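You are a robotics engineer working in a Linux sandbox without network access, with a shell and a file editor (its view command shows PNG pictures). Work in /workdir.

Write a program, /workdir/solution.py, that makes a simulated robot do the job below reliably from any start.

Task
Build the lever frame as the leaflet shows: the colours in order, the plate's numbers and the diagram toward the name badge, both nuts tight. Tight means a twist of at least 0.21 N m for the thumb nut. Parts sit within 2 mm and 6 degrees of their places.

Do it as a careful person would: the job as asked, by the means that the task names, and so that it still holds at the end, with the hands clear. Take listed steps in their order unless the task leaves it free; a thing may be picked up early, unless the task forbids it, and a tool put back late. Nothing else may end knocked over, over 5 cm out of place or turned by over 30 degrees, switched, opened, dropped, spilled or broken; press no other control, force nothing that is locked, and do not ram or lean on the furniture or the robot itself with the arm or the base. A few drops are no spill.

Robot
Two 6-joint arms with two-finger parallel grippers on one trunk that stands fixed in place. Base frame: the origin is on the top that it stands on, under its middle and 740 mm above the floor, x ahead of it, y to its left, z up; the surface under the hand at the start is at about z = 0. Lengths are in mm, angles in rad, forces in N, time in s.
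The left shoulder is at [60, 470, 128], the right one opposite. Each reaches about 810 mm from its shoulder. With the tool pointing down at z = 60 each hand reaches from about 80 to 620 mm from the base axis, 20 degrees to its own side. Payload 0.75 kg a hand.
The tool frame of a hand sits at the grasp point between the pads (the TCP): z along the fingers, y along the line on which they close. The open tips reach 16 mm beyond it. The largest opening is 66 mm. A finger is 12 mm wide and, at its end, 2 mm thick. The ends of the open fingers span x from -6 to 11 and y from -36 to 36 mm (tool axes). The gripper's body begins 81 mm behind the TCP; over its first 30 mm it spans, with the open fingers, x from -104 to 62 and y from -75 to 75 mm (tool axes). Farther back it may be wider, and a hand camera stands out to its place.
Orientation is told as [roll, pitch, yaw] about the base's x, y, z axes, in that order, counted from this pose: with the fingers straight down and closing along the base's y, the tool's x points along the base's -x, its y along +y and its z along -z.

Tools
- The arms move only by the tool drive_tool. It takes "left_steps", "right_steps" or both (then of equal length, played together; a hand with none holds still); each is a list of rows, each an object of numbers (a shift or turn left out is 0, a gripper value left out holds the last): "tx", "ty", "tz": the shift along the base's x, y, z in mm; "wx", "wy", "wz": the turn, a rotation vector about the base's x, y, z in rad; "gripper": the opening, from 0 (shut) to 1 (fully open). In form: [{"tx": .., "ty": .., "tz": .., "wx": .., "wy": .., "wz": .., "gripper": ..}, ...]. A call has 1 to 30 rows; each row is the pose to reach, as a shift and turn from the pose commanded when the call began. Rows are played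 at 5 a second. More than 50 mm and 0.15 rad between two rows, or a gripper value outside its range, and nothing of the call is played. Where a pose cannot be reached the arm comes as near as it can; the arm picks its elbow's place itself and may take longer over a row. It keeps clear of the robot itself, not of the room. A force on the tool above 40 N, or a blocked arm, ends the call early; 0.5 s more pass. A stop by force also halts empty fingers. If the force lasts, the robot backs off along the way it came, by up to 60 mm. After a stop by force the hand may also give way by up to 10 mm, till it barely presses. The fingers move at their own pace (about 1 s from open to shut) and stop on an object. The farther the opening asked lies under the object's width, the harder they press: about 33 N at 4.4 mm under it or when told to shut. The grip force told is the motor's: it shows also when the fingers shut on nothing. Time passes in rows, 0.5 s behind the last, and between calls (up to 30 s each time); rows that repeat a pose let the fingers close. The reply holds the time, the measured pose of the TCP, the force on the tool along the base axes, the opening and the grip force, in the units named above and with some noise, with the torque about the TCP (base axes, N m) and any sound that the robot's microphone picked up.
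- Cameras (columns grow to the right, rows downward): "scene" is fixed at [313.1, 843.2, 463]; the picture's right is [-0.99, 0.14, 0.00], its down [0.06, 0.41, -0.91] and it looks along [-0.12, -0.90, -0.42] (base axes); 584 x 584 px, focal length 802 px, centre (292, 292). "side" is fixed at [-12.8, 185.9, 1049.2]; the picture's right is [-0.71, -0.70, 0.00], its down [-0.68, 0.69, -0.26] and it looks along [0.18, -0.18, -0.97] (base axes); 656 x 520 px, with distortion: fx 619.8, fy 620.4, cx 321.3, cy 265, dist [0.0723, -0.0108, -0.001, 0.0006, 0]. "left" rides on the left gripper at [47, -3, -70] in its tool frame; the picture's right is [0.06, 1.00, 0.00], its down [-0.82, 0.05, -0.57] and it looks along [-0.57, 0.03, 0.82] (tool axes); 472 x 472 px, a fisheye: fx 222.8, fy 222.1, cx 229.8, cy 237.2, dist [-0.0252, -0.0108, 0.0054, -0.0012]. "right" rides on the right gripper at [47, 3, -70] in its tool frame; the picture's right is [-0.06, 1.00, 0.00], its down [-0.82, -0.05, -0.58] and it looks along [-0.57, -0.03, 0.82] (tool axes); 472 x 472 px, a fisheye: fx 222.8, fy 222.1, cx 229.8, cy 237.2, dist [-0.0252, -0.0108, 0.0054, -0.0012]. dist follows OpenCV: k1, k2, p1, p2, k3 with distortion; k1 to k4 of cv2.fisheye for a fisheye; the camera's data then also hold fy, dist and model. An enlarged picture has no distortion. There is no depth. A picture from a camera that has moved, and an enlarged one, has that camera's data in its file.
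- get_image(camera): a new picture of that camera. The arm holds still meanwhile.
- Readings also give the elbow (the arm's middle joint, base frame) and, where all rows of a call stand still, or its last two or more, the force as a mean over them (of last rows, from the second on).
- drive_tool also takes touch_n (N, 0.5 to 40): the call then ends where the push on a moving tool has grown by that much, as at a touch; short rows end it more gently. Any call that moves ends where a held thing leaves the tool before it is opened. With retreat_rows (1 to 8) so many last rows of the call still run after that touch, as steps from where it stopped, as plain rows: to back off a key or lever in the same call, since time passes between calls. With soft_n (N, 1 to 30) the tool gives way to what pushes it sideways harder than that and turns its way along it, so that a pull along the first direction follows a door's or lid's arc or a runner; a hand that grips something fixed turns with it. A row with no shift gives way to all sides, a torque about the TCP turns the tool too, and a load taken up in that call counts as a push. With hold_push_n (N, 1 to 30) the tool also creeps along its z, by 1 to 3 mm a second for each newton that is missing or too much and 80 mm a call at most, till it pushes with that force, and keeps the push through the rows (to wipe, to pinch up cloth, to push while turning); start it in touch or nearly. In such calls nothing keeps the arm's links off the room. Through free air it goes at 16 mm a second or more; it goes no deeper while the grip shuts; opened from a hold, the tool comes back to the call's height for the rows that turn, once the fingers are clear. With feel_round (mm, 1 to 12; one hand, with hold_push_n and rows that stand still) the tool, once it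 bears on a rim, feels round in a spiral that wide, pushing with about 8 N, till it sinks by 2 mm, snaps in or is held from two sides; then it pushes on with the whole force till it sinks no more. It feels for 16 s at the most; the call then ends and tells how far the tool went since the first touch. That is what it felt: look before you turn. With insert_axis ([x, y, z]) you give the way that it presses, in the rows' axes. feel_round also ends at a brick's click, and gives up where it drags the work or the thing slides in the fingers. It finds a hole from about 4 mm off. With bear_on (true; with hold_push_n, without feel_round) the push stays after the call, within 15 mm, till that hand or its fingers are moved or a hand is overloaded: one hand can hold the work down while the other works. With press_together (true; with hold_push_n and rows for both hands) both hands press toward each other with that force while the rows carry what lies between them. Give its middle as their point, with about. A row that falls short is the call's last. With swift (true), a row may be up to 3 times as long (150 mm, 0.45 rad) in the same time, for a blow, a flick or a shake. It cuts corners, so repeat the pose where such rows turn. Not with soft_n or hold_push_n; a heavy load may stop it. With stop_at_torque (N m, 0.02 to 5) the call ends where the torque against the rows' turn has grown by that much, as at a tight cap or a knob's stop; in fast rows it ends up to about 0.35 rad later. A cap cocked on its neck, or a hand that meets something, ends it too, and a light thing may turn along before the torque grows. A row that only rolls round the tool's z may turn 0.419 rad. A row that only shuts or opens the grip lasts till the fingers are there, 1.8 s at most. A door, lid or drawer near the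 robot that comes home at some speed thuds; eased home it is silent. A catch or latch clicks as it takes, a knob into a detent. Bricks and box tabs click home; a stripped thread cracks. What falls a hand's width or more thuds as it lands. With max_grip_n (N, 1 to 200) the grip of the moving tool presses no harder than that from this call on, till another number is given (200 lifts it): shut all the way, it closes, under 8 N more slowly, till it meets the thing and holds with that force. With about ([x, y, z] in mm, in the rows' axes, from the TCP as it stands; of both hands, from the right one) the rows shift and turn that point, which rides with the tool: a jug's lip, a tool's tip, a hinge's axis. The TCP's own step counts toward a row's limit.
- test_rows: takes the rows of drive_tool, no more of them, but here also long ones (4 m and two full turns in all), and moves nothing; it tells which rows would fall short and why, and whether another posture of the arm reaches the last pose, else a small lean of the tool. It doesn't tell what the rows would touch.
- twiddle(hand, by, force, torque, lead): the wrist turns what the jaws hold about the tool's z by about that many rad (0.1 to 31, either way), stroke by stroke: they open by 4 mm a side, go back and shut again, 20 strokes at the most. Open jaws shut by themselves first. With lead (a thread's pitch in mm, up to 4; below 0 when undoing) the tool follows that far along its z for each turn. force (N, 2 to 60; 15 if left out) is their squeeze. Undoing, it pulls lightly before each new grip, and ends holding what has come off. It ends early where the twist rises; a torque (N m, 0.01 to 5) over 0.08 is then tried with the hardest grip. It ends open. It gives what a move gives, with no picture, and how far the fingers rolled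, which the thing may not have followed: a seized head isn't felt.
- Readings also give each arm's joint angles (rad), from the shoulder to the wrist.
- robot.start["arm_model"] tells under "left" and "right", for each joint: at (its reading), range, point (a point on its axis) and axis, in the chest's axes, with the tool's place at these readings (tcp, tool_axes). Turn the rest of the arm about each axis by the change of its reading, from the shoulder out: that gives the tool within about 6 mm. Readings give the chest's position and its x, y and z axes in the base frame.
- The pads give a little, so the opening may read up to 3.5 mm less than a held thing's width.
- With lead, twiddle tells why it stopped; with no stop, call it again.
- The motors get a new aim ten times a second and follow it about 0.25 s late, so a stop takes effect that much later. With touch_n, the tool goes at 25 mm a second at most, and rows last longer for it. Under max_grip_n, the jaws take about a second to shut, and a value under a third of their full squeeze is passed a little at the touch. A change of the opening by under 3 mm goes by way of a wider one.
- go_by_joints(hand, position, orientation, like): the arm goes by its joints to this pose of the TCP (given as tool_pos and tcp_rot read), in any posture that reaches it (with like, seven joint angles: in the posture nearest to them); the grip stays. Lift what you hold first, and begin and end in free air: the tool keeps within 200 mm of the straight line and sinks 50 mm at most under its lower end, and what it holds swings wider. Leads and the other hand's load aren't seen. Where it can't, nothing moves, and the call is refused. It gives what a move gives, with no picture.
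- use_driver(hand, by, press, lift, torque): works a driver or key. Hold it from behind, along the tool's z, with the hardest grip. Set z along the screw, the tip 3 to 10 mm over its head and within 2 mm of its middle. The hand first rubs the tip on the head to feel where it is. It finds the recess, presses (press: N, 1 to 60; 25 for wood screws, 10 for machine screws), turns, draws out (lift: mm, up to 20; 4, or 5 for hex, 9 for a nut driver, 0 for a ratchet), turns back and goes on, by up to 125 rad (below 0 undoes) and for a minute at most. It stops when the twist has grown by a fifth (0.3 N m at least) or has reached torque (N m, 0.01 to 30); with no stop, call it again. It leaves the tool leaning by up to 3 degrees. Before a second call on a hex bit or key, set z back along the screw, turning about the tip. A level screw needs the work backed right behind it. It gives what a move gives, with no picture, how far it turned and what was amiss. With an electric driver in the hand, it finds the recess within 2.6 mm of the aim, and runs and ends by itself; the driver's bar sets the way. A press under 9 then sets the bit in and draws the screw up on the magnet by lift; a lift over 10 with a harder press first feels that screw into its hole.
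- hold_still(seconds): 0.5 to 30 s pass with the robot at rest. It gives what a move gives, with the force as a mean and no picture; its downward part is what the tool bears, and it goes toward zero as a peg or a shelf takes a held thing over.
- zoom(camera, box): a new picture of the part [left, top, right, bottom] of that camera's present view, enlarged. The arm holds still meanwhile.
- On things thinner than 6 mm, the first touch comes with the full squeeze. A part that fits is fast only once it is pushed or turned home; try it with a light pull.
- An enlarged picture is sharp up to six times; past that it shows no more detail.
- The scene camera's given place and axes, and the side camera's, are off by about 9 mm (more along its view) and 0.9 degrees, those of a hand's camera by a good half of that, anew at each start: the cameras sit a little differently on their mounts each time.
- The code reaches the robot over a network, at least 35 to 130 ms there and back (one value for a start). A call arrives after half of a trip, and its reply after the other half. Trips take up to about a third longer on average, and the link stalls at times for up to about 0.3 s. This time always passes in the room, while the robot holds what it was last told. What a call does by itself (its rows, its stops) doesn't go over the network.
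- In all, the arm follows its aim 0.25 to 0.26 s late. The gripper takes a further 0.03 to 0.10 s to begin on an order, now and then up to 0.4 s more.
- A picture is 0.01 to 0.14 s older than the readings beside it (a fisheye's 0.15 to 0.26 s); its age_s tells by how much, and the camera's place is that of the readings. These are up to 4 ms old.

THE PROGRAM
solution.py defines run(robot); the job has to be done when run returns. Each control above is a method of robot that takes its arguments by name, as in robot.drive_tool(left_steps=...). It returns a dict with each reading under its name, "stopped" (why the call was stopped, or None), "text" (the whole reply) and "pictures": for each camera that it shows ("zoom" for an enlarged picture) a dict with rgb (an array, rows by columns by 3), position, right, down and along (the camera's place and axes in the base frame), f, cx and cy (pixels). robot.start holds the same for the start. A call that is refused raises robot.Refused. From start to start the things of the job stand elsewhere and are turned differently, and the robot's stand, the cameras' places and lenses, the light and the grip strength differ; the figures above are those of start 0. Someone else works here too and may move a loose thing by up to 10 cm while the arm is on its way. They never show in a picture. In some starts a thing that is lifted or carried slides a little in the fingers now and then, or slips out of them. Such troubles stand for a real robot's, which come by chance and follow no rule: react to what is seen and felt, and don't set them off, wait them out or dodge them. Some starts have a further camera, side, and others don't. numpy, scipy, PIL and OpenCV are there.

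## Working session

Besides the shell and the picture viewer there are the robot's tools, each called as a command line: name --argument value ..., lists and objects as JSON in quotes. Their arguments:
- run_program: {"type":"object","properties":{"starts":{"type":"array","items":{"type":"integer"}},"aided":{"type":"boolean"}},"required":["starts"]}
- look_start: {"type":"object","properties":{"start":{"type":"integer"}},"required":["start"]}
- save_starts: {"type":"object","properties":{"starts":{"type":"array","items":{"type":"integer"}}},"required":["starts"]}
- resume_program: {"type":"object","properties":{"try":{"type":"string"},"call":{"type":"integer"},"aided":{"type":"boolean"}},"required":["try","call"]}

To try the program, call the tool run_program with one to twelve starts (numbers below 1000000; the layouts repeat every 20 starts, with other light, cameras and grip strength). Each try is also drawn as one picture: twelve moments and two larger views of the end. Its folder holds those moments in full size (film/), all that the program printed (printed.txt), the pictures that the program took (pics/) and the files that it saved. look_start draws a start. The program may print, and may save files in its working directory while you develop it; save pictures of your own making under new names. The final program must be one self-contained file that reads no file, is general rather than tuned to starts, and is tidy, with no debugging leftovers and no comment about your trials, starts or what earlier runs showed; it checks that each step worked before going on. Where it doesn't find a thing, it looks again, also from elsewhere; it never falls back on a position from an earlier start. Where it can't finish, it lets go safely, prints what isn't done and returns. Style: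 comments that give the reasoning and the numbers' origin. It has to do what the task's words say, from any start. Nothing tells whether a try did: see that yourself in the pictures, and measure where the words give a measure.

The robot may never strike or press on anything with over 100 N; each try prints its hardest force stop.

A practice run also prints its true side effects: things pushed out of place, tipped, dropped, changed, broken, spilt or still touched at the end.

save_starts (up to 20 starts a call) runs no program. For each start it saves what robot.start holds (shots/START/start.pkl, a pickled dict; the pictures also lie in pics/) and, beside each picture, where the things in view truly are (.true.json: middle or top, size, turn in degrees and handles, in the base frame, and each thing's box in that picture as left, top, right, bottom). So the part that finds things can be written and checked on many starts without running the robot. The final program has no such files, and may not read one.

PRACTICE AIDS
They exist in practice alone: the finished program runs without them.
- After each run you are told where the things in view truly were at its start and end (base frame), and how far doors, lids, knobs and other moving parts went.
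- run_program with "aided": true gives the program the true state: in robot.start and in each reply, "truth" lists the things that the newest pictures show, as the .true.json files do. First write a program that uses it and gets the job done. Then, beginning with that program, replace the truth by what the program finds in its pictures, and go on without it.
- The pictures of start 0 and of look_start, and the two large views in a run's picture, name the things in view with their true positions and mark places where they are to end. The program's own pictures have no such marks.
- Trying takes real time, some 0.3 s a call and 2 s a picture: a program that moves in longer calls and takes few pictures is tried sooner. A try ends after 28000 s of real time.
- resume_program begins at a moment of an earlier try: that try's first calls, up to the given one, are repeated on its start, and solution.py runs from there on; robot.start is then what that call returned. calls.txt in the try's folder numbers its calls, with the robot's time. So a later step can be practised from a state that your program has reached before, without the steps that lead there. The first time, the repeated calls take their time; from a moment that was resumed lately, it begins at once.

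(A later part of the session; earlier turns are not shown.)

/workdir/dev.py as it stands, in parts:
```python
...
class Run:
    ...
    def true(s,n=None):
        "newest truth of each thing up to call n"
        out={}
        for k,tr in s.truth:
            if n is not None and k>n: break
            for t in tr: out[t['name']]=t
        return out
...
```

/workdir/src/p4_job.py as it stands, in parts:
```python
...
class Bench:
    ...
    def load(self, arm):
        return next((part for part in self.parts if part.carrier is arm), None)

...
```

```bash
cd /workdir && cat src/p4_job.py
```

```text
# ----------------------------------------------------------------------------------------------
# The bench: where the things are, and how to get a hand or a part from one place to another
# ----------------------------------------------------------------------------------------------

QUARTER = np.pi / 2
PAD_X = 3.7                     # the middle of the fingertips, in tool axes
ROUND = np.arange(12) * np.pi / 6
# The leaflet's levers 1 to 6, and how their paint looks in this room's light.
PAINTS = {"yellow": (160, 125, 28), "red": (125, 35, 28), "blue": (48, 56, 85),
          "black": (42, 39, 35), "brown": (85, 54, 34), "white": (180, 170, 155)}
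# For each shape: the tool's pose in its axes, its width there, and the turns that leave it the same.
GRASPS = {
    LEVER: (hand_at(0, PAD_X - 2, 97, QUARTER), 6, [0]),
    PILLAR: (hand_at(PAD_X, 0, PILLAR_TOP + 3), 18, ROUND),
    # Off its middle, so that the camera comes down beyond the last lever.
    PLATE: (hand_at(55, 0, TIPS - 2, np.pi), 50, [0]),
    NUT: (hand_at(PAD_X, 0, TIPS + 2.5), 29, ROUND),
    # It hangs from its middle; the hand leans, or the wrist would not reach as far as the groove.
    DIAGRAM: (pose((15, 0, DIAGRAM_TOP - 4), (0, 0.5, 0)) @ hand_at(0, 0, 0, np.pi), 5, [0])}


class Part:
    def __init__(self, name, shape, place):
        self.name, self.shape = name, shape
        self.carrier, self.local = None, place      # the hand or base it goes with, and its pose there

    @property
    def pose(self):
        return self.carrier.pose @ self.local if self.carrier else self.local

    @pose.setter
    def pose(self, place):
        self.local = inverse(self.carrier.pose) @ place if self.carrier else place

    def goes_with(self, carrier):
        place, self.carrier = self.pose, carrier
        self.pose = place


def level(place, z):
    return standing(place[0, 3], place[1, 3], z, yaw_of(place))


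def surroundings(points, place):
    """A box round a part's points. Enlarged more than this, rounded edges are too broad to find."""
    low, high = points.min(0), points.max(0)
    x, y = ((min(low[i] - 8, -24), max(high[i] + 8, 24)) for i in (0, 1))
    return corners(place, x, y, (low[2], high[2]))


def yaw_spread(shape, spread):
    """How far a shape may be turned if its ends are off by spread. A pillar shows no turn at all."""
    return {PILLAR: 0.001, NUT: 0.12}.get(shape, 0.4 * spread / np.abs(shape.hull[:, :2]).max())


def paint_of(view, place, blockers):
    """The logarithm of a lever's colour, taken from its block."""
    spots = [(x, y, BLOCK_TOP) for x in (-5, 0, 5) for y in (-18, -13, 10, 14, 18)]
    spots += [(x, y, z) for x in span(9) for y in (-15, -5, 5, 15) for z in (16, 22, 28)]
    spots = apply(place, spots)
    solids = np.concatenate([LEVER.solids_at(place), blockers, view.blockers])
    spots = spots[~hidden(view.camera[:3, 3], spots, solids)]
    return np.log(np.median(view.colours(view.pixels(spots)), 0).clip(0) + 10)


class Bench:
    def __init__(self, robot):
        self.robot = robot
        self.left, self.right = Arm(robot, "left"), Arm(robot, "right")
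        self.base = None
        self.parts = []

    def other(self, arm):
        return self.right if arm is self.left else self.left

    def load(self, arm):
        return next((part for part in self.parts if part.carrier is arm), None)

    def blockers(self, *but):
        solids = [part.shape.solids_at(part.pose) for part in self.parts if part not in but]
        return np.concatenate([NOTHING] + solids)

    def room(self, arm, tool, gap, but=None):
        """How far the hand at this pose, and what it holds, stay from everything else."""
        load = self.load(arm)
        bodies = [(hand_shape(round(gap)), tool)] + ([(load.shape, tool @ load.local)] if load else [])
        others = [(p.shape, p.pose) for p in self.parts if p not in (load, but)]
        others += [(LEAFLET, np.eye(4)), (hand_shape(WIDEST), self.other(arm).read)]
        return min(clearance(*body, *other) for body in bodies for other in others)

    def travel(self, arm, target, grip=None):
        """Takes the hand there by the shortest way that keeps 15 mm off all things."""
        start, gap = arm.pose, max(arm.gap, grip or 0)
        ends = [(end[:3, 3], self.room(arm, end, gap)) for end in (start, target)]

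        def free(a, b):
            poses, i = line(a, b, 5, 0.04), 0
            while i < len(poses):
                # Near its ends the way cannot be freer than they are.
                need = min(15, *(room - 3 + 0.1 * np.linalg.norm(poses[i][:3, 3] - at) for at, room in ends))
                spare = self.room(arm, poses[i], gap) - need
                if spare < 0:
                    return False
                i += 1 + int(spare / 10)
            return True

        # Ways lead over things, or along the free strip between the work and the robot.
        aside = 130 if arm is self.left else -130
        spots = [start, target]
        for end in (start, target):
            heights = [0] + [z - end[2, 3] for z in range(80, 290, 34) if z > end[2, 3] + 10]
            spots += [pose((x, y, z)) @ end for x, y in ((0, 0), (-80, 0), (-80, aside), (0, aside)) for z in heights
                      if (x or y or z) and end[0, 3] + x > 140]
        places = np.array([spot[:3, 3] for spot in spots])
        costs = np.linalg.norm(places[:, None] - places, axis=2) + 60          # a corner takes time too
        reaches = functools.cache(lambda i: i < 2 or arm.reaches(spots[i]))
        passes = functools.cache(lambda i, j: free(spots[i], spots[j]))
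        while True:
            before = dijkstra(costs, indices=0, return_predecessors=True)[1]
            if before[1] < 0:
                raise Trouble(f"the {arm.side} hand finds no free way to {np.round(target[:3, 3])}")
            way = [1]
            while way[0]:
                way.insert(0, before[way[0]])
            for i, j in zip(way, way[1:]):
                if not reaches(j):
                    costs[:, j] = np.inf
                    break
                if not passes(i, j):
                    costs[i, j] = np.inf
                    break
            else:
                return arm.move(*[spots[i] for i in way[1:]], grip=grip, rest=2)

    def park(self, arm):
        place = hand_at(290, 310 if arm is self.left else -300, 225)
        if np.linalg.norm(difference(place, arm.pose)) > 40:
            self.travel(arm, place)

    def survey(self):
        """Calibrates both arms on the base, which each of them looks at from four sides."""
        arms, fingers, sightings = (self.left, self.right), [], []
        for arm in arms:
            self.park(arm)
            shape = fingers_shape(arm.gap)
            shape.solids = NOTHING
            seen = fit([View(arm.look().lens, arm.told_mount)], shape, np.eye(4), [5, 4, 7] + [0.008] * 3)
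            seen.pose = inverse(arm.told_mount) @ seen.pose
            arm.mount = inverse(seen.pose)
            fingers.append(seen)
        for arm, sign in zip(arms, (1, -1)):
            for x, y, z, yaw in ((300, 130, 210, 0), (270, 70, 150, -90), (290, 0, 150, 0), (220, 40, 180, 45)):
                arm.move(hand_at(x, 20 + sign * y, z, sign * np.radians(yaw)), rest=2)
                view = arm.look()
                guesses = search(view, BASE, [standing(0, 0, -12), standing(0, 0, 12)], np.array([280, 45]),
                                 (75, 75), np.radians(np.arange(-120, -59, 5)), most=4)
                seen = max((fit([view], BASE, guess, [6, 6, 12, 0.06, 0.06, 0.03], starts=2)
                            for guess in guesses), key=lambda f: f.count)
                seen.pose = inverse(view.camera) @ seen.pose
                sightings.append((arm, arm.joints, seen))
            self.park(arm)
        place, worst = calibrate(arms, fingers, sightings)
        self.base = Part("base", BASE, place)
        self.parts.append(self.base)
        say('survey', round(worst, 1), [round(float(f.support), 2) for f in fingers + [s[2] for s in sightings]], np.round(xyzw(place), 1))

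    def spot(self, view, shape, z, middle, half, yaws, count, apart):
        """The best few sightings of a shape that stands at height z."""
        guesses = search(view, shape, [standing(0, 0, z)], np.array(middle), half, np.radians(yaws),
                         self.blockers(), most=4 + 2 * count)
        spread = [2, 2, 1, 0.005, 0.005, 0.08 if len(yaws) > 1 else 0.001]
        fits = [fit([view], shape, guess, spread, self.blockers(), starts=2) for guess in guesses]
        best = []
        for seen in sorted(fits, key=lambda f: -f.evidence):
            if all(np.linalg.norm((seen.pose - other.pose)[:2, 3]) > apart for other in best):
                best.append(seen)
        return best[:count]

    def take_stock(self):
        view = self.left.look()
        seen = self.spot(view, LEVER, BOARD_TOP, (265, 325), (125, 125), range(-130, -49, 10), 6, 35)
        solids = [LEVER.solids_at(one.pose) for one in seen]
        paints = np.array([paint_of(view, one.pose, np.concatenate(solids)) for one in seen])
        # The six together tell the picture's brightness and colour cast.
        known = np.log(np.array(list(PAINTS.values())) + 10)
        unlike = np.linalg.norm((known - known.mean(0))[:, None] - (paints - paints.mean(0)), axis=2)
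        say('paint', np.round(np.exp(paints) - 10)[linear_sum_assignment(unlike)[1]].astype(int).tolist(), [round(float(f.support), 2) for f in seen])
        self.levers = [Part(f"{name} lever", LEVER, level(seen[i].pose, BOARD_TOP))
                       for name, i in zip(PAINTS, linear_sum_assignment(unlike)[1])]
        self.parts += self.levers
        self.right.move(hand_at(245, -290, 195), rest=2)
        view = self.right.look()
        found = []
        for name, shape, z, yaws, count in (("diagram", DIAGRAM, BOARD_TOP, range(-110, -69, 5), 1),
                                            ("plate", PLATE, PLATE_REST, range(-110, -69, 5), 1),
                                            ("pillar", PILLAR, BOARD_TOP, [0], 2), ("nut", NUT, BOARD_TOP, [0, 10, 20], 2)):
            seen = self.spot(view, shape, z, (290, -285), (150, 150), yaws, count, 20)
            say(name, [(np.round(xyzw(f.pose)[[0, 1, 2, 5]]).tolist(), round(float(f.support), 2)) for f in seen])
            found.append([Part(name, shape, level(one.pose, z)) for one in seen])
            self.parts += found[-1]
        (self.diagram,), (self.plate,), self.pillars, self.nuts = found

    def check(self, arm, part, spread=2.0):
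        """Looks closely at a part that stands, and notes where it is."""
        view = arm.look(surroundings(part.shape.hull, part.pose))
        seen = fit([view], part.shape, part.pose, [spread, spread, 0.7, 0.003, 0.003, yaw_spread(part.shape, spread)],
                   self.blockers(part))
        say('check', part.name, round(seen.support, 2), np.round(xyzw(inverse(part.pose) @ seen.pose), 1))
        if seen.support < 0.55:
            raise Trouble(f"the {part.name} is not where it was")
        part.pose = level(seen.pose, part.pose[2, 3])

    def grasp_for(self, arm, part):
        """The best pose of the tool in the part's axes, or None if this hand cannot get at it."""
        grasp, width, turns = GRASPS[part.shape]
        best, most = None, -np.inf
        for turn in turns:
            tool = part.pose @ standing(0, 0, 0, turn) @ grasp
            room = self.room(arm, tool, min(width + 22, WIDEST), part) if arm.reaches(tool) else -np.inf
            worth = min(room, 12) - 3 * abs(roll_of(tool))
            if room > -3 and worth > most:
                best, most = standing(0, 0, 0, turn) @ grasp, worth
        return best

    def pick(self, arm, part):
        self.park(self.other(arm))
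        grasp, width = self.grasp_for(arm, part), GRASPS[part.shape][1]
        if grasp is None:
            raise Trouble(f"the {arm.side} hand cannot get at the {part.name}")
        opening = min(width + 22, WIDEST)
        over = apply(part.pose, part.shape.hull)[:, 2].max() - apply(part.pose @ grasp, (0, 0, TIPS))[2]
        self.travel(arm, raised(part.pose @ grasp, over + 18), grip=opening)
        self.check(arm, part)
        arm.move(raised(part.pose @ grasp, over), part.pose @ grasp, pace=12)
        arm.settle(part.pose @ grasp, 0.9)
        arm.grip(0)
        say('gap', arm.gap, np.round(xyzw(inverse(part.pose @ grasp) @ arm.pose), 1))
        if not width - 3.5 < arm.gap < width + 2:
            gap = arm.gap
            arm.grip(opening)
            raise Trouble(f"the fingers closed to {gap:.0f} mm on the {part.name}")
        part.goes_with(arm)
        # The fingers draw the part into their middle.
        part.local[1, 3] -= apply(part.local, apply(grasp, (0, 0, TIPS)))[1]
        here = arm.pose
        arm.move(raised(here, 16), pace=6, rest=0)
        arm.move(raised(here, 32))

    def hold(self, arm):
        """The tool's pose in the axes of the part that it holds."""
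        part = self.load(arm)
        grasp = inverse(part.local)
        if len(GRASPS[part.shape][2]) > 1:      # however a round part is turned, the hand is not
            grasp = standing(0, 0, 0, roll_of(GRASPS[part.shape][0]) - roll_of(grasp)) @ grasp
        return grasp

    def set_down(self, arm):
        """Stands the held part on the table, where both hands reach it."""
        part = self.load(arm)
        spot = standing(165, 15, 0, QUARTER) @ self.hold(arm)
        self.travel(arm, raised(spot, 35))
        self.sight(arm)
        spot = standing(165, 15, 0, QUARTER) @ self.hold(arm)
        arm.move(raised(spot, 5), pace=12)
        arm.settle(raised(spot, 5), 2, tries=2)
        arm.move(raised(spot, -1.5), touching=True, pace=2)
        self.let_go(arm, 16, 40)
        part.pose = level(part.pose, 0)

    def fetch(self, arm, part):
        """The left stud is beyond the right arm's reach, so its parts go by way of the table."""
        other = self.other(arm)
        if part.carrier is not arm:
            if part.carrier is not other and self.grasp_for(arm, part) is None:
                self.pick(other, part)
            if part.carrier is other:
                self.set_down(other)
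            self.pick(arm, part)

    def locate_base(self, views, near):
        """Notes where the base is; the fit is to be best near this point."""
        base = fit(views, BASE, level(self.base.pose, 0), [1.5, 1.5, 1, 0.003, 0.003, 0.006],
                   self.blockers(self.base), pivot=apply(inverse(self.base.pose), near) * [1, 1, 0])
        say('   base', round(base.support, 2), np.round(xyzw(inverse(self.base.pose) @ base.pose), 1))
        if base.support < 0.4:
            raise Trouble("the base is not where it was")
        self.base.pose = base.pose

    def sight(self, arm, mark=None):
        """Tells how the held part sits in the fingers, and where the base is if mark is a point of it."""
        part = self.load(arm)
        points = surroundings(part.shape.hull[part.shape.hull[:, 2] < 40], part.pose)
        if mark is not None:
            points = np.vstack([points, corners(self.base.pose @ pose(mark), *[span(8)] * 3)])
        close = arm.look(points)
        # The part can slide on the pads and swing about the line between them, but hardly otherwise.
        across = np.abs(part.local[1, :3]) > 0.7
        spread = np.r_[np.where(across, 0.4, 1.0), np.where(across, 0.03, 0.007)]
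        if len(GRASPS[part.shape][2]) > 1:
            spread[5] = yaw_spread(part.shape, 1)
        pads = apply(inverse(part.local), (PAD_X, 0, TIPS - 3))
        seen = fit([close], part.shape, part.pose, spread, self.blockers(part), pads)
        say('sight', part.name, round(seen.support, 2), np.round(xyzw(inverse(part.pose) @ seen.pose), 1), arm.gap)
        if seen.support < 0.5:
            raise Trouble(f"the {part.name} is no longer seen in the fingers")
        part.pose = seen.pose
        if mark is not None:
            self.locate_base([close, arm.look()], part.pose[:3, 3])

    def let_go(self, arm, wider, rise):
        part = self.load(arm)
        part.goes_with(None)
        arm.grip(arm.gap + wider)
        if rise:
            arm.move(raised(arm.pose, rise), pace=12)

    def confirm(self, arm, part, seat, within):
        """Looks whether a part that was let go sits at seat on the base. Returns how much higher it is."""
        close = arm.look(surroundings(part.shape.hull, self.base.pose @ seat))
        self.locate_base([close, arm.look()], part.pose[:3, 3])
        size = np.abs(part.shape.hull[:, :2]).max(0)
        spread = [0.5, 0.5, 2, *np.minimum(1 / size[::-1], 0.02), yaw_spread(part.shape, 0.5)]
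        seen = fit([close], part.shape, self.base.pose @ seat, spread, self.blockers(part))
        foot = part.shape.hull * [1, 1, 0]
        off = apply(inverse(self.base.pose @ seat) @ seen.pose, foot)[:, 2].max()
        say('CONFIRM', part.name, round(seen.support, 2), np.round(xyzw(inverse(self.base.pose @ seat) @ seen.pose), 1), round(off, 1))
        if seen.support < 0.5 or off > within:
            raise Trouble(f"the {part.name} does not sit in its place")
        part.goes_with(self.base)
        part.local = seat
        return (inverse(self.base.pose @ seat) @ seen.pose)[2, 3]
```

```bash
cd /workdir && cat src/p5_steps.py; cat src/dev_a.py; cat src/hooks.py; cat build.py; cat dev.py
```

```text
# ----------------------------------------------------------------------------------------------
# The leaflet's steps
# ----------------------------------------------------------------------------------------------

PLATE_Z = SLAB_TOP + PILLAR_TOP
NUT_Z = PLATE_Z + PLATE_TOP
THREAD_START = 65.0             # a nut slides this far down its stud before the thread takes it
STROKE = np.pi / 6              # either way; any farther and the fingers meet the end lever
TIGHT = 0.31                    # N m: half as much again as asked, and short of the fingers' slip


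class Job(Bench):
    def off_seat(self, part, seat):
        return difference(inverse(self.base.pose @ seat) @ part.pose, np.eye(4))

    def dip_in(self, arm, part, seat, corner, mouth, lean):
        """Sockets and groove have under 0.5 mm of play and no chamfer, and the arm is good to 1 mm.
        So the part leans, dips its lowest corner in, slides it into the mouth's corner, and stands up."""
        inward, depth = -np.sign(corner), mouth[2]

        def at(x, y, z, share):
            dipped = pose(np.add(mouth, [x * inward[0], y * inward[1], z]), share * np.radians(lean))
            return self.base.pose @ seat @ dipped @ pose(np.negative(corner)) @ self.hold(arm)

        mark = apply(seat, mouth)
        self.travel(arm, at(12 if part.shape is LEVER else 2, 0, 24, 0.5))
        for _ in range(4):
            arm.move(at(2, 2, 9, 1), pace=10)
            self.sight(arm, mark)
            arm.move(at(2, 2, 3, 1), pace=5)
            arm.settle(at(2, 2, 3, 1), 0.8, apply(part.local, corner))
            arm.move(at(2, 2, -2.5, 1), at(-2, -2, -5, 1), at(-1.5, -1.5, -9, 0.5 if part.shape is LEVER else 0.9), at(-0.5, -0.5, -depth - 0.5, 0),
                     touching=True, pace=1.5)
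            self.sight(arm, mark)
            say('SEAT', part.name, np.round(xyzw(inverse(self.base.pose @ seat) @ part.pose), 1))
            if self.off_seat(part, seat)[2] < 5:
                self.let_go(arm, 9, 50)
                return self.confirm(arm, part, seat, 4)
            arm.move(at(0, 0, 6, 0), touching=True, pace=5)
        raise Trouble(f"the {part.name} does not go in")

    def set_lever(self, lever, x):
        self.fetch(self.left, lever)
        self.dip_in(self.left, lever, standing(x, ROW_Y, SLAB_TOP), (-9, -22, 0),
                    (-9.3, -22.3, GRID_TOP - SLAB_TOP), (3, -4.5, 0))

    def set_diagram(self, diagram):
        self.fetch(self.right, diagram)
        self.dip_in(self.right, diagram, standing(0, GROOVE_Y, SLAB_TOP), (80, 6, 0),
                    (80.4, 6.4, GROOVE_TOP - SLAB_TOP), (-6, 3, 0))

    def stud(self, side):
        """The hand that works at a stud, and the stud's axes: its camera goes on the outer side."""
        return (self.right if side > 0 else self.left), standing(side * STUD_X, ROW_Y, 0, np.pi * (side > 0))

    def slip_on(self, part, side, down_to):
        """Lowers a pillar or a nut over the stud, whose top is chamfered by 1 mm."""
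        arm, stud = self.stud(side)

        def at(z, x=0):
            return self.base.pose @ stud @ pose((x, 0, z)) @ self.hold(arm)

        mark = apply(stud, (0, 0, STUD_TOP))
        self.fetch(arm, part)
        self.travel(arm, at(STUD_TOP + 32, 12))
        for _ in range(4):
            arm.move(at(STUD_TOP + 20, 12), pace=10)        # from here the camera sees the stud's top
            self.sight(arm, mark)
            arm.move(at(STUD_TOP + 3), pace=5)
            arm.settle(at(STUD_TOP + 3), 0.5, part.local[:3, 3])
            say('over', np.round(xyzw(inverse(self.base.pose @ stud) @ part.pose), 1))
            arm.move(at(STUD_TOP - 8), touching=True, pace=1.5)
            self.sight(arm)
            say('ON', np.round(xyzw(inverse(self.base.pose @ stud) @ part.pose), 1))
            if self.off_seat(part, stud)[2] < STUD_TOP - 3.5:
                if down_to < STUD_TOP - 8:
                    arm.move(at(down_to - 1), touching=True, pace=4)
                    say('DOWN', np.round(xyzw(inverse(self.base.pose @ stud) @ part.pose), 1))
                return
            arm.move(at(STUD_TOP + 6), touching=True, pace=5)
        raise Trouble(f"the {part.name} does not go on its stud")

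    def set_pillar(self, pillar, side):
        arm, stud = self.stud(side)
        self.slip_on(pillar, side, SLAB_TOP)
        self.let_go(arm, 12, 45)
        self.confirm(arm, pillar, raised(stud, SLAB_TOP), 4)

    def set_plate(self, plate):
        arm, seat = self.right, standing(0, ROW_Y, 0)
        mark, top = (STUD_X, ROW_Y, STUD_TOP), SLAB_TOP + LEVER_TOP

        def at(z, y=0):
            return self.base.pose @ seat @ pose((0, y, z)) @ self.hold(arm)

        def off():
            return np.round(xyzw(inverse(self.base.pose @ seat) @ plate.pose), 1)

        self.fetch(arm, plate)
        self.travel(arm, at(top + 22, 2))
        self.sight(arm, mark)
        arm.move(at(top + 9, 2), pace=10)
        self.sight(arm, mark)
        arm.settle(at(top + 6, 2), 0.6, plate.local[:3, 3], turn=0.006)
        say('over', off())
        arm.move(at(top - 12, 2), touching=True, pace=2)
        self.sight(arm, mark)
        say('PLATE', off())
        arm.move(at(top - 35, 1), at(STUD_TOP + 8), touching=True, pace=4)
        self.sight(arm, mark)
        say('PLATE', off())
        arm.settle(at(STUD_TOP + 4), 0.5, plate.local[:3, 3], turn=0.005)
        say('over', off())
        arm.move(at(STUD_TOP - 8), touching=True, pace=1.5)
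        self.sight(arm, mark)
        say('PLATE', off())
        arm.move(at(PLATE_Z - 1), touching=True, pace=2)
        self.sight(arm, mark)
        say('PLATE', off())
        self.let_go(arm, 12, 95)
        self.confirm(arm, plate, raised(seat, PLATE_Z), 3)

    def set_nut(self, nut, side):
        arm, stud = self.stud(side)
        self.slip_on(nut, side, THREAD_START)
        self.let_go(arm, 11, 0)
        self.confirm(arm, nut, raised(stud, THREAD_START), 4)

    def tighten(self, nut, side):
        """Runs the nut down with a light grip, which slips when it is home, and then tightens it."""
        arm, stud = self.stud(side)

        def at(turn, z):
            return self.base.pose @ stud @ standing(0, 0, z, turn) @ hand_at(PAD_X - 0.5, 0, TIPS)

        def grip_anew(height):
            arm.move(at(STROKE, height), pace=5, grip=39)
            arm.settle(at(STROKE, height), 0.7)

        z, idle, home = nut.local[2, 3], [], False
        for _ in range(8):
            tips = aim = max(z, NUT_Z + 4)
            grip_anew(tips)
            if home:
                for turn in np.arange(STROKE, -STROKE, -0.05):
                    before = arm.torque
                    arm.twist(at(turn, tips), grip=0 if turn == STROKE else None)
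                    say('   t', round(np.degrees(turn)), arm.torque, arm.gap, np.round(xyzw(inverse(at(turn, tips)) @ arm.pose), 1))
                    if (before + arm.torque) / 2 - np.median(idle) > TIGHT:
                        arm.grip(39)
                        arm.move(raised(at(0, tips), 25), pace=10)
                        return self.confirm(arm, nut, raised(stud, NUT_Z), 2.5)
                home = False
            else:
                for _ in range(10):
                    arm.twist(at(-STROKE, aim), grip=0, squeeze=12)
                    say('   s', arm.torque, arm.gap, np.round(xyzw(inverse(at(-STROKE, tips)) @ arm.pose), 1))
                    if arm.gap < 24:
                        raise Trouble("the nut is not between the fingers")
                    idle.append(arm.torque)
                    home = arm.torque > np.median(idle) + 0.08
                    if home:
                        break
                    aim += 0.4 * difference(at(-STROKE, tips), arm.pose)[2]
                    arm.twist(at(STROKE, aim), grip=39)
            arm.twist(at(0, aim), grip=39)
            z += self.confirm(arm, nut, raised(stud, z), 4)
            say('nut z', round(z, 1))
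        raise Trouble("the nut does not get tight")
def T(): return {t['name'] + str(i): t for i, t in enumerate(LOG['truth'][-1][1])} if LOG['truth'] else {}
def cheat(job, part, why):
    "development only: after a trouble, take the part's true place"
    say('TROUBLE', why)
    for arm in (job.left, job.right):
        load = job.load(arm)
        if load and arm.gap < 1.5: load.goes_with(None); say('LOST', load.name)
        if np.linalg.norm(arm.pose[:2, 3] - (290, 310 if arm is job.left else -300)) > 40 or arm.pose[2, 3] < 200:
            arm.move(raised(arm.pose, 40), pace=12); arm.look()
    SPY[0].get_image(camera='scene')
    if 'side' in SPY[0].start['pictures']: SPY[0].get_image(camera='side')
    seen = {}
    for n, tr in LOG['truth'][-4:]:
        for t in tr: seen[(t['name'], *np.round(t['centre'], -1))] = t
    word = part.name.split()[0]
    mine = [t for t in seen.values() if word in t['name'] or 'base' in t['name']]
    say('TRUTH', [(t['name'], t['centre'], t['yaw'], t['tilt']) for t in mine], 'thought', np.round(xyzw(part.pose)))
    checkpoint(job, 'trouble%d' % SPY[0].n)
    if part.carrier in (job.left, job.right): return
    half = part.shape.hull[:, 2].max() / 2
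    others = [p.pose[:2, 3] for p in job.parts if p is not part and p.shape is part.shape]
    mine = [t for t in mine if 'base' not in t['name'] and all(np.linalg.norm(o - t['centre'][:2]) > 12 for o in others)]
    if not mine or mine[0]['tilt'] > 4: raise SystemExit
    t = mine[0]; part.goes_with(None); part.pose = standing(*t['centre'][:2], t['centre'][2] - half, np.radians(t['yaw']))
def experiment(robot):
    job = Job(robot); job.survey(); job.take_stock()
    job.left.move(pose((230, 50, 220), (0, -.5, 0)) @ hand_at(0, 0, 0), rest=2); job.left.look(); job.left.look(corners(np.eye(4), (430, 560), (-120, 220), (80, 240)))
    job.pillars.sort(key=lambda p: -p.pose[1, 3]); job.nuts.sort(key=lambda p: -p.pose[1, 3])
    steps = [(job.set_lever, l, x) for l, x in zip(job.levers, SOCKET_X)] + [(job.set_pillar, p, s) for p, s in zip(job.pillars, (-1, 1))] + [(job.set_plate, job.plate)]
    for nut, s in zip(job.nuts, (-1, 1)): steps += [(job.set_nut, nut, s), (job.tighten, nut, s)]
    steps += [(job.set_diagram, job.diagram)]
    for k, (step, *a) in enumerate(steps):
        say('STEP', k, step.__name__)
        for _ in range(3):
            try: step(*a); break
            except Trouble as t:
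                try: cheat(job, a[0], t)
                except SystemExit: return
        else: return
        if k in (5, 7, 8, 12): checkpoint(job, 'step%d' % k)
    job.park(job.right); say('DONE')
# ---- development hooks ----
import pickle, base64, zlib, time, os, traceback
np.set_printoptions(precision=2, suppress=True, linewidth=170)
LOG = dict(fits=[], moves=[], looks=[], truth=[], notes=[], replies=[], pics=[])
class Spy:
    def __init__(s, robot, n=0):
        s.r, s.n, s.start, s.Refused, s.t, s.truth = robot, n, robot.start, robot.Refused, 0, {}
        s.see(robot.start)
    def see(s, out):
        s.t = out.get('time', s.t)
        tr = out.get('truth')
        if tr:
            LOG['truth'].append((s.n, tr))
    def __getattr__(s, name):
        if name.startswith('__'): raise AttributeError(name)
        def call(**k):
            out = getattr(s.r, name)(**k); s.n += 1; s.see(out)
            for c, p in (out.get('pictures') or {}).items(): p['call'] = s.n; p['cam'] = c; LOG['pics'].append(s.n)
            if name not in ('zoom', 'get_image'):
                LOG['replies'].append((s.n, name, {a: b for a, b in k.items() if 'steps' not in a}, {a: b for a, b in out.items() if a not in ('pictures', 'truth', 'arm_model')}))
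            return out
        return call
SPY = [None]
def shape_name(shape):
    return next((k for k, v in globals().items() if v is shape), None) or shape
def light(v):
    return ({k: x for k, x in v.lens.items() if k != 'rgb'}, v.camera, v.blockers)
_fit = fit
def fit(views, shape, guess, spread, blockers=NOTHING, pivot=(0, 0, 0), starts=4):
    f = _fit(views, shape, guess, spread, blockers, pivot, starts)
    name = shape_name(shape)
    LOG['fits'].append(dict(views=[light(v) for v in views], shape=name if isinstance(name, str) else dict(name.__dict__), guess=guess, spread=spread, blockers=blockers, pivot=pivot, starts=starts,
                            pose=f.pose, support=f.support, count=f.count, information=f.information, n=SPY[0].n))
    return f
_move = Arm.move
def move(self, *a, **k):
    before = self.joints
    try: return _move(self, *a, **k)
    finally: LOG['moves'].append(dict(n=SPY[0].n, side=self.side, before=before, goal=self.goal, joints=self.joints, aim=self.solve(self.aim, self.joints), heading=self.heading, sag=self.sag, k=k,
                                      off=difference(self.pose, self.forward(self.goal + self.offsets)[0]), tool=self.pose))
Arm.move = move
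_look = Arm.look
def look(self, points=None):
    v = _look(self, points)
    LOG['looks'].append(dict(n=SPY[0].n, side=self.side, view=light(v), joints=self.joints, gap=self.gap, tool=self.pose, mount=self.mount, offsets=self.offsets))
    return v
Arm.look = look
def freeze(o):
    if isinstance(o, Spy): return ('@spy',)
    if isinstance(o, Shape): return ('@shape', shape_name(o))
    if isinstance(o, dict): return {k: freeze(v) for k, v in o.items()}
    if isinstance(o, list): return [freeze(v) for v in o]
    if type(o).__name__ in ('Arm', 'Job', 'Part', 'Fit'): return ('@obj', type(o).__name__, id(o), freeze(o.__dict__))
    if isinstance(o, np.ndarray) and o.dtype == np.uint8: return np.zeros_like(o)
    return o
def thaw(o, seen):
    if isinstance(o, tuple) and o and isinstance(o[0], str) and o[0][:1] == '@':
        if o[0] == '@spy': return SPY[0]
        if o[0] == '@shape': return globals()[o[1]]
        if o[2] not in seen:
            seen[o[2]] = x = object.__new__(globals()[o[1]]); x.__dict__.update(thaw(o[3], seen))
        return seen[o[2]]
    if isinstance(o, dict): return {k: thaw(v, seen) for k, v in o.items()}
    if isinstance(o, list): return [thaw(v, seen) for v in o]
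    return o
def checkpoint(job, name):
    SPY[0].hold_still(seconds=0.5)
    pickle.dump((SPY[0].n, freeze(job)), open(f'ck_{name}.pkl', 'wb')); print('checkpoint', name, 'call', SPY[0].n, 't', SPY[0].t)
def restore():
    SPY[0].n, state = pickle.loads(zlib.decompress(base64.b64decode(CKPT)))
    job = thaw(state, {}); JOB.append(job)
    for a in (job.left, job.right):
        if not hasattr(a, 'drag'): a.drag = np.zeros(6); h = a.heading; a.heading = 0 * h; s = a.sag; a.sag = 0 * s; a.sag = s - a.lead(a.joints); a.heading = h
    return job
def say(*a): print(f'[{SPY[0].n} {SPY[0].t:.0f}s]', ' '.join(str(x) for x in a).replace('np.float64', '').replace('  ', ' ').replace('  ', ' '))
def xyzw(m): return np.r_[m[:3, 3], np.degrees(turn_of(m))]
JOB = []
_init = Bench.__init__
def init(self, robot): JOB.append(self); _init(self, robot)
Bench.__init__ = init
_run = globals().get('run')
def run(robot):
    SPY[0] = Spy(robot); t = time.time()
    try: experiment(SPY[0])
    except Exception:
        traceback.print_exc(limit=-3, file=__import__('sys').stdout)
        if JOB: pickle.dump((SPY[0].n, freeze(JOB[-1])), open('ck_fail.pkl', 'wb'))
    finally:
        pickle.dump(LOG, open('log.pkl', 'wb')); print('calls', SPY[0].n, 'time', SPY[0].t, 'real', round(time.time() - t))
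"""python3 build.py            -> final solution.py
   python3 build.py X [ckpt]   -> dev build with hooks + src/dev_X.py (ckpt: a pickle to embed as CKPT)"""
import sys,glob,base64,zlib
parts=[open(f).read() for f in sorted(glob.glob('/workdir/src/p[0-9]*.py'))]
if len(sys.argv)>1:
    parts.append(open('/workdir/src/hooks.py').read())
    if len(sys.argv)>2: parts.append('CKPT=%r\n'%base64.b64encode(zlib.compress(open(sys.argv[2],'rb').read())))
    parts.append(open(f'/workdir/src/dev_{sys.argv[1]}.py').read())
src='\n'.join(parts); compile(src,'solution.py','exec'); open('/workdir/solution.py','w').write(src); print(len(src.splitlines()),'lines')
import sys,pickle,json,time,glob,os
import numpy as np, cv2
for f in sorted(glob.glob('/workdir/src/p[0-9]*.py')): exec(open(f).read())
from mont import mont
np.set_printoptions(precision=2,suppress=True,linewidth=170)
def xyzw(m): return np.r_[m[:3,3],np.degrees(turn_of(m))]
def overlay(view,items,scale=1,im=None):
    if im is None: im=cv2.resize(view.lens['rgb'][:,:,::-1],None,fx=scale,fy=scale,interpolation=cv2.INTER_CUBIC)
    for shape,place,bl in items:
        o=Outline(view,shape,place,bl)
        if not len(o.pixels): continue
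        d=view.edge_offsets(o.pixels,o.normals,2)
        for u,n,e,w in zip(o.pixels,o.normals,d,o.weights):
            if w<0.05: continue
            p=(u+0.5)*scale-0.5; t=np.array([-n[1],n[0]])*1.2*scale**.5
            cv2.line(im,tuple(np.round((p-t)*16).astype(int)),tuple(np.round((p+t)*16).astype(int)),(0,255,0) if abs(e)<0.7 else (0,0,255),1,cv2.LINE_AA,4)
    return im
def truth(s):
    th={}
    for c in ['scene','side','left','right']:
        p=f'/workdir/shots/{s%20}/pics/000_{c}.true.json'
        if os.path.exists(p):
            for t in json.load(open(p))['things']: th[t['name']]=t
    return th
class Run:
    def __init__(s,name):
        s.dir=glob.glob(f'/workdir/runs/{name}')[0]; s.log=pickle.load(open(s.dir+'/log.pkl','rb')); s.__dict__.update(s.log); s.start=int(s.dir.split('start')[-1])
        files=sorted(glob.glob(s.dir+'/pics/*.png'),key=lambda f:int(os.path.basename(f).split('_')[0]))
        calls=s.log.get('pics') or [int(l.split()[0]) for l in open(s.dir+'/calls.txt') if l.split()[-1] in('zoom','get_image')]
        s.file=dict(zip(calls[::-1],files[::-1]))
    def rgb(s,lens): return cv2.imread(s.file[lens['call']])[:,:,::-1].copy()
    def view(s,v): return View(dict(v[0],rgb=s.rgb(v[0])),v[1],v[2])
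    def shape(s,f):
        if isinstance(f['shape'],str): return globals()[f['shape']]
        x=Shape(1); x.__dict__.update(f['shape']); return x
    def show(s,n,scale=1):
        "all fits made on the picture of call n"
        im=None
        for f in s.fits:
            for v in f['views']:
                if v[0]['call']==n: im=overlay(s.view(v),[(s.shape(f),f['pose'],f['blockers'])],scale,im)
        if im is None: im=cv2.resize(cv2.imread(s.file[n]),None,fx=scale,fy=scale)
        cv2.putText(im,str(n),(4,16),0,0.55,(0,255,255),2); return im
    def true(s,n=None):
        "newest truth of each thing up to call n"
        out={}
        for k,tr in s.truth:
            if n is not None and k>n: break
            for t in tr: out[t['name']]=t
        return out
def mkarm(fr):
    a=object.__new__(Arm); a.__dict__.update(fr[3]); return a

def say(*a): print(*a)
def thaw(o, seen):
    if isinstance(o, tuple) and o and isinstance(o[0], str) and o[0][:1] == '@':
        if o[0] == '@spy': return None
        if o[0] == '@shape': return globals()[o[1]]
        if o[2] not in seen:
            seen[o[2]] = x = object.__new__(globals()[o[1]]); x.__dict__.update(thaw(o[3], seen))
        return seen[o[2]]
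    if isinstance(o, dict): return {k: thaw(v, seen) for k, v in o.items()}
    if isinstance(o, list): return [thaw(v, seen) for v in o]
    return o
def loadjob(run,name='fail'): return thaw(pickle.load(open(glob.glob(f'/workdir/runs/{run}')[0]+f'/ck_{name}.pkl','rb'))[1],{})
```

```bash
cd /workdir; cat mont.py; ls runs | tail -30; ls runs/024_start14 runs/024_start14/film
```

```text
import sys,cv2,numpy as np
def mont(files,out,n=3,scale=1.0,label=True):
    ims=[]
    for f in files:
        im=cv2.imread(f) if isinstance(f,str) else f.copy()
        if scale!=1: im=cv2.resize(im,None,fx=scale,fy=scale,interpolation=cv2.INTER_AREA if scale<1 else cv2.INTER_CUBIC)
        if label and isinstance(f,str): cv2.putText(im,f.split('/')[-1][:-4],(4,14),0,0.45,(0,255,255),1)
        ims.append(im)
    H=max(i.shape[0] for i in ims); W=max(i.shape[1] for i in ims)
    ims=[cv2.copyMakeBorder(i,0,H-i.shape[0],0,W-i.shape[1],0) for i in ims]
    n=min(n,len(ims))
    while len(ims)%n: ims.append(np.zeros_like(ims[0]))
    cv2.imwrite(out,np.vstack([np.hstack(ims[i:i+n]) for i in range(0,len(ims),n)]))
if __name__=='__main__':
    mont(sys.argv[4:],sys.argv[1],int(sys.argv[2]),float(sys.argv[3]))
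007_start13
008_start0
008_start1
008_start3
008_start5
009_start1
009_start5
010_start6
010_start7
011_start8
011_start9
012_start10
012_start11
013_start16
014_start16
014_start17
015_start12
015_start16
016_start12
017_start12
018_start17
019_start17
020_start17
021_start17
022_start17
023_start17
024_start14
024_start18
024_start19
024_start2
runs/024_start14:
calls.txt
ck_step12.pkl
ck_step5.pkl
ck_step7.pkl
ck_step8.pkl
ck_trouble440.pkl
ck_trouble630.pkl
film
film.png
log.pkl
pics
printed.txt
solution.py

runs/024_start14/film:
00_0s.png
01_39s.png
02_82s.png
03_143s.png
04_200s.png
05_281s.png
06_392s.png
07_545s.png
08_717s.png
09_866s.png
10_1013s.png
11_1135s.png
```

View /workdir/runs/024_start14/film.png

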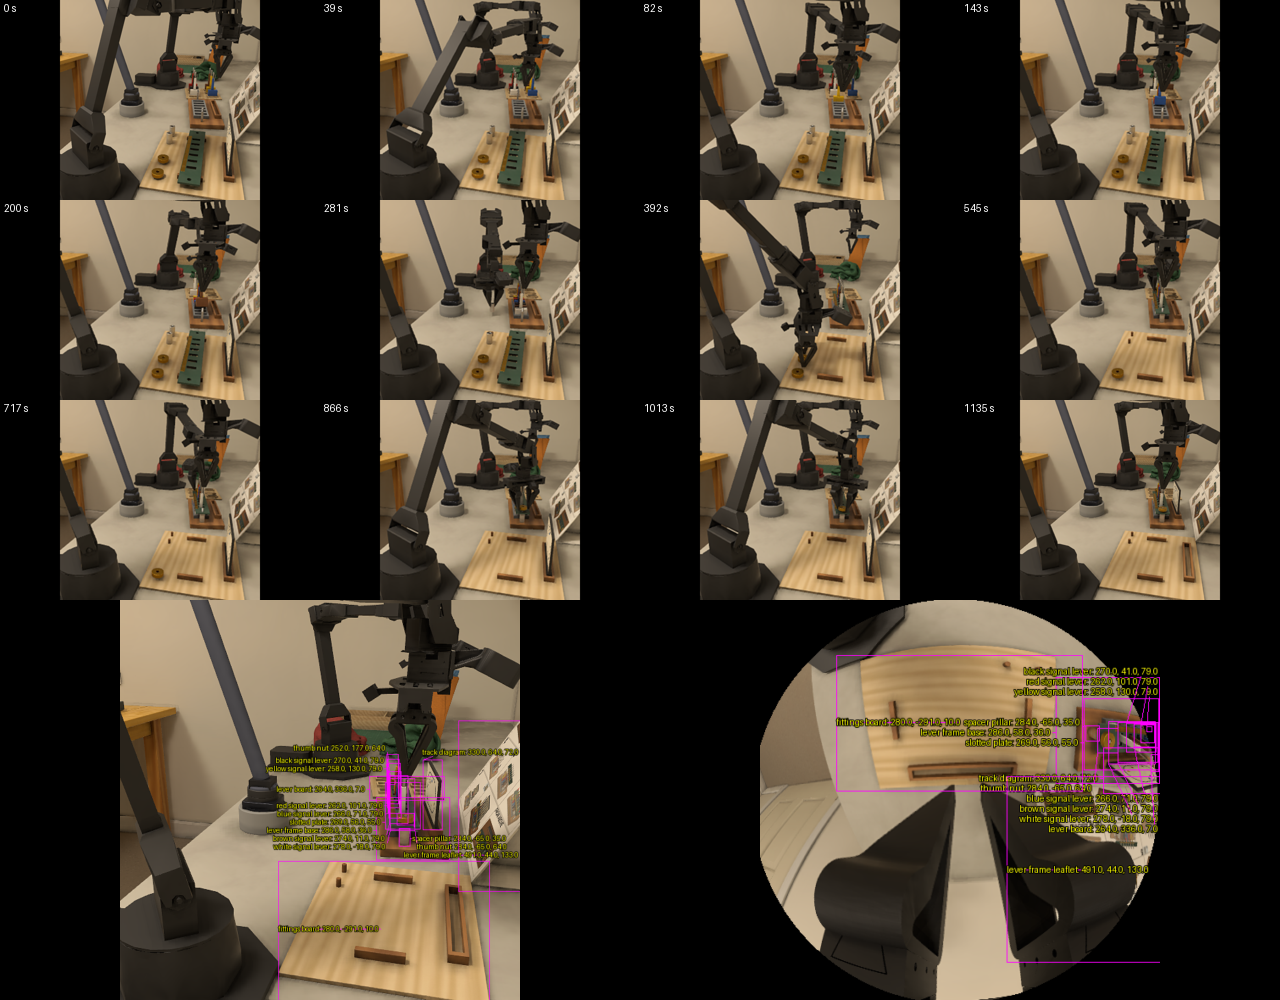

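```bash
cd /workdir && python3 - <<'E'
import json,glob,os,pickle
for s in range(20):
    th={}
    for c in ['scene','side','left','right']:
        p=f'shots/{s}/pics/000_{c}.true.json'
        if os.path.exists(p):
            for t in json.load(open(p))['things']: th[(t['name'],tuple(round(x/3) for x in t['centre']))]=t
    if s==0: print(list(th.values())[0]); print(sorted(set(k[0] for k in th)))
    print(s,'side' if os.path.exists(f'shots/{s}/pics/000_side.png') else '    ',' '.join(f"{k[0].split()[0][:3]}{k[0].split()[-1][:2]}({t['centre'][0]:.0f},{t['centre'][1]:.0f},{t['yaw']:.0f})" for k,t in sorted(th.items())))
E
```

```text
{'name': 'lever frame base', 'centre': [268.0, 33.0, 36.0], 'size': [290.0, 120.0, 72.0], 'yaw': -85.0, 'tilt': 0, 'foot_top_z': [0.0, 72.0], 'box': [232, 31, 460, 195]}
['black signal lever', 'blue signal lever', 'brown signal lever', 'fittings board', 'lever board', 'lever frame base', 'lever frame leaflet', 'red signal lever', 'slotted plate', 'spacer pillar', 'thumb nut', 'track diagram', 'white signal lever', 'yellow signal lever']
0 side blale(225,308,-68) blule(326,289,-68) brole(284,392,-68) fitbo(290,-285,-90) levbo(265,324,-68) levba(268,33,-85) levle(500,50,-90) redle(204,360,-68) slopl(285,-285,-90) spapi(205,-220,-90) spapi(205,-170,-90) thunu(208,-390,90) thunu(208,-325,90) tradi(375,-285,-90) while(246,256,-68) yelle(305,340,-68)
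1 side blale(222,327,-83) blule(314,281,-83) brole(300,393,-83) fitbo(290,-285,-90) levbo(264,332,-83) levba(297,56,-77) levle(500,50,-90) redle(215,383,-83) slopl(285,-285,-90) spapi(205,-220,-90) spapi(205,-170,-90) thunu(208,-390,90) thunu(208,-325,90) tradi(375,-285,-90) while(228,271,-83) yelle(307,337,-83)
2 side blale(237,330,-90) blule(323,274,-90) brole(323,386,-90) fitbo(290,-285,-90) levbo(280,330,-90) levba(269,43,-75) levle(500,50,-90) redle(237,386,-90) slopl(285,-285,-90) spapi(205,-220,-90) spapi(205,-170,-90) thunu(208,-390,90) thunu(208,-325,90) tradi(375,-285,-90) while(237,274,-90) yelle(323,330,-90)
3 side blale(238,332,-91) blule(323,274,-91) brole(326,386,-91) fitbo(286,-290,-90) levbo(281,331,-91) levba(271,60,-98) levle(497,45,-90) redle(240,388,-91) slopl(281,-290,-90) spapi(201,-224,-90) spapi(202,-174,-90) thunu(204,-394,90) thunu(204,-329,90) tradi(371,-290,-90) while(237,276,-91) yelle(324,330,-91)
4 side blale(221,301,-75) blule(318,269,-75) brole(289,377,-75) fitbo(290,-285,-90) levbo(262,312,-75) levba(271,30,-86) levle(500,50,-90) redle(206,355,-75) slopl(285,-285,-90) spapi(205,-220,-90) spapi(205,-170,-90) thunu(208,-390,90) thunu(208,-325,90) tradi(375,-285,-90) while(235,247,-75) yelle(304,323,-75)
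5 side blale(221,320,-84) blule(313,272,-84) brole(302,384,-84) fitbo(292,-285,-89) levbo(264,324,-84) levba(293,49,-97) levle(496,54,-89) redle(216,375,-84) slopl(287,-285,-89) spapi(205,-172,-89) spapi(206,-222,-89) thunu(211,-327,91) thunu(212,-392,91) tradi(377,-284,-89) while(227,264,-84) yelle(307,328,-84)
6 side blale(224,321,-88) blule(312,268,-88) brole(308,380,-88) fitbo(290,-285,-90) levbo(267,322,-88) levba(261,29,-91) levle(500,51,-90) redle(222,377,-88) slopl(285,-285,-90) spapi(205,-220,-90) spapi(205,-170,-90) thunu(208,-390,90) thunu(208,-325,90) tradi(375,-285,-90) while(226,265,-88) yelle(310,324,-88)
7 side blale(237,330,-90) blule(323,274,-90) brole(323,386,-90) fitbo(293,-291,-89) levbo(280,330,-90) levba(285,51,-76) levle(498,47,-89) redle(237,386,-90) slopl(288,-291,-89) spapi(207,-227,-89) spapi(206,-177,-89) thunu(212,-397,91) thunu(212,-332,91) tradi(378,-290,-89) while(237,274,-90) yelle(323,330,-90)
8 side blale(222,332,-88) blule(309,279,-88) brole(306,391,-88) fitbo(287,-278,-91) levbo(265,333,-88) levba(288,46,-99) levle(506,52,-91) redle(220,388,-88) slopl(283,-278,-91) spapi(204,-211,-91) spapi(205,-161,-91) thunu(203,-382,89) thunu(205,-316,89) tradi(373,-281,-91) while(223,276,-88) yelle(308,335,-88)
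9 side blale(219,333,-89) blule(306,279,-89) brole(303,391,-89) fitbo(298,-285,-87) levbo(262,334,-89) levba(287,40,-96) levle(493,60,-87) redle(217,389,-89) slopl(293,-285,-87) spapi(208,-174,-87) spapi(210,-224,-87) thunu(220,-393,93) thunu(218,-328,93) tradi(383,-281,-87) while(220,277,-89) yelle(305,335,-89)
10 side blale(223,332,-97) blule(301,265,-97) brole(315,376,-97) fitbo(291,-278,-91) levbo(265,326,-97) levba(276,55,-92) levle(506,54,-91) redle(230,387,-97) slopl(286,-278,-91) spapi(207,-212,-91) spapi(208,-162,-91) thunu(208,-382,89) thunu(209,-317,89) tradi(376,-279,-91) while(216,276,-97) yelle(308,321,-97)
11 side blale(237,330,-90) blule(323,274,-90) brole(323,386,-90) fitbo(294,-284,-91) levbo(280,330,-90) levba(300,46,-89) levle(507,49,-91) redle(237,386,-90) slopl(289,-284,-91) spapi(209,-218,-91) spapi(210,-168,-91) thunu(211,-388,89) thunu(211,-323,89) tradi(379,-285,-91) while(237,274,-90) yelle(323,330,-90)
12 side blale(237,330,-90) blule(323,274,-90) brole(323,386,-90) fitbo(287,-287,-93) levbo(280,330,-90) levba(292,59,-76) levle(516,36,-93) redle(237,386,-90) slopl(282,-286,-93) spapi(206,-217,-93) spapi(209,-167,-93) thunu(199,-387,87) thunu(203,-322,87) tradi(372,-291,-93) while(237,274,-90) yelle(323,330,-90)
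13 side blale(228,330,-86) blule(317,280,-86) brole(310,392,-86) fitbo(287,-287,-90) levbo(271,333,-86) levba(287,35,-91) levle(500,47,-90) redle(224,386,-86) slopl(283,-287,-90) spapi(203,-221,-90) spapi(204,-171,-90) thunu(205,-391,90) thunu(205,-326,90) tradi(373,-287,-90) while(232,275,-86) yelle(313,336,-86)
14 side blale(222,329,-80) blule(316,288,-80) brole(297,399,-80) fitbo(280,-291,-90) levbo(264,336,-80) levba(286,59,-82) levle(491,44,-90) redle(212,384,-80) slopl(275,-291,-90) spapi(195,-226,-90) spapi(196,-176,-90) thunu(198,-396,90) thunu(198,-331,90) tradi(365,-291,-90) while(231,273,-80) yelle(307,343,-80)
15 side blale(237,330,-90) blule(323,274,-90) brole(323,386,-90) fitbo(290,-285,-90) levbo(280,330,-90) levba(261,46,-99) levle(500,51,-90) redle(237,386,-90) slopl(285,-285,-90) spapi(205,-220,-90) spapi(205,-170,-90) thunu(208,-390,90) thunu(208,-325,90) tradi(375,-285,-90) while(237,274,-90) yelle(323,330,-90)
16 side blale(231,333,-95) blule(312,270,-95) brole(321,382,-95) fitbo(290,-277,-89) levbo(274,330,-95) levba(286,68,-85) levle(493,63,-89) redle(236,389,-95) slopl(285,-277,-89) spapi(202,-164,-89) spapi(203,-214,-89) thunu(210,-384,91) thunu(209,-319,91) tradi(375,-275,-89) while(227,277,-95) yelle(317,326,-95)
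17 side blale(237,330,-90) blule(323,274,-90) brole(323,386,-90) fitbo(280,-288,-90) levbo(280,330,-90) levba(275,68,-84) levle(489,49,-90) redle(237,386,-90) slopl(276,-288,-90) spapi(195,-223,-90) spapi(195,-173,-90) thunu(199,-393,90) thunu(199,-328,90) tradi(366,-287,-90) while(237,274,-90) yelle(323,330,-90)
18 side blale(227,330,-92) blule(311,272,-92) brole(314,384,-92) fitbo(288,-287,-91) levbo(270,329,-92) levba(290,57,-98) levle(505,44,-91) redle(228,386,-92) slopl(284,-287,-91) spapi(205,-221,-91) spapi(206,-171,-91) thunu(204,-391,89) thunu(206,-326,89) tradi(374,-289,-91) while(225,274,-92) yelle(313,328,-92)
19 side blale(230,331,-81) blule(324,289,-81) brole(307,400,-81) fitbo(292,-281,-88) levbo(273,338,-81) levba(294,43,-98) levle(493,60,-88) redle(222,387,-81) slopl(287,-281,-88) spapi(204,-169,-88) spapi(206,-219,-88) thunu(211,-323,92) thunu(213,-388,92) tradi(377,-279,-88) while(239,276,-81) yelle(315,345,-81)
```

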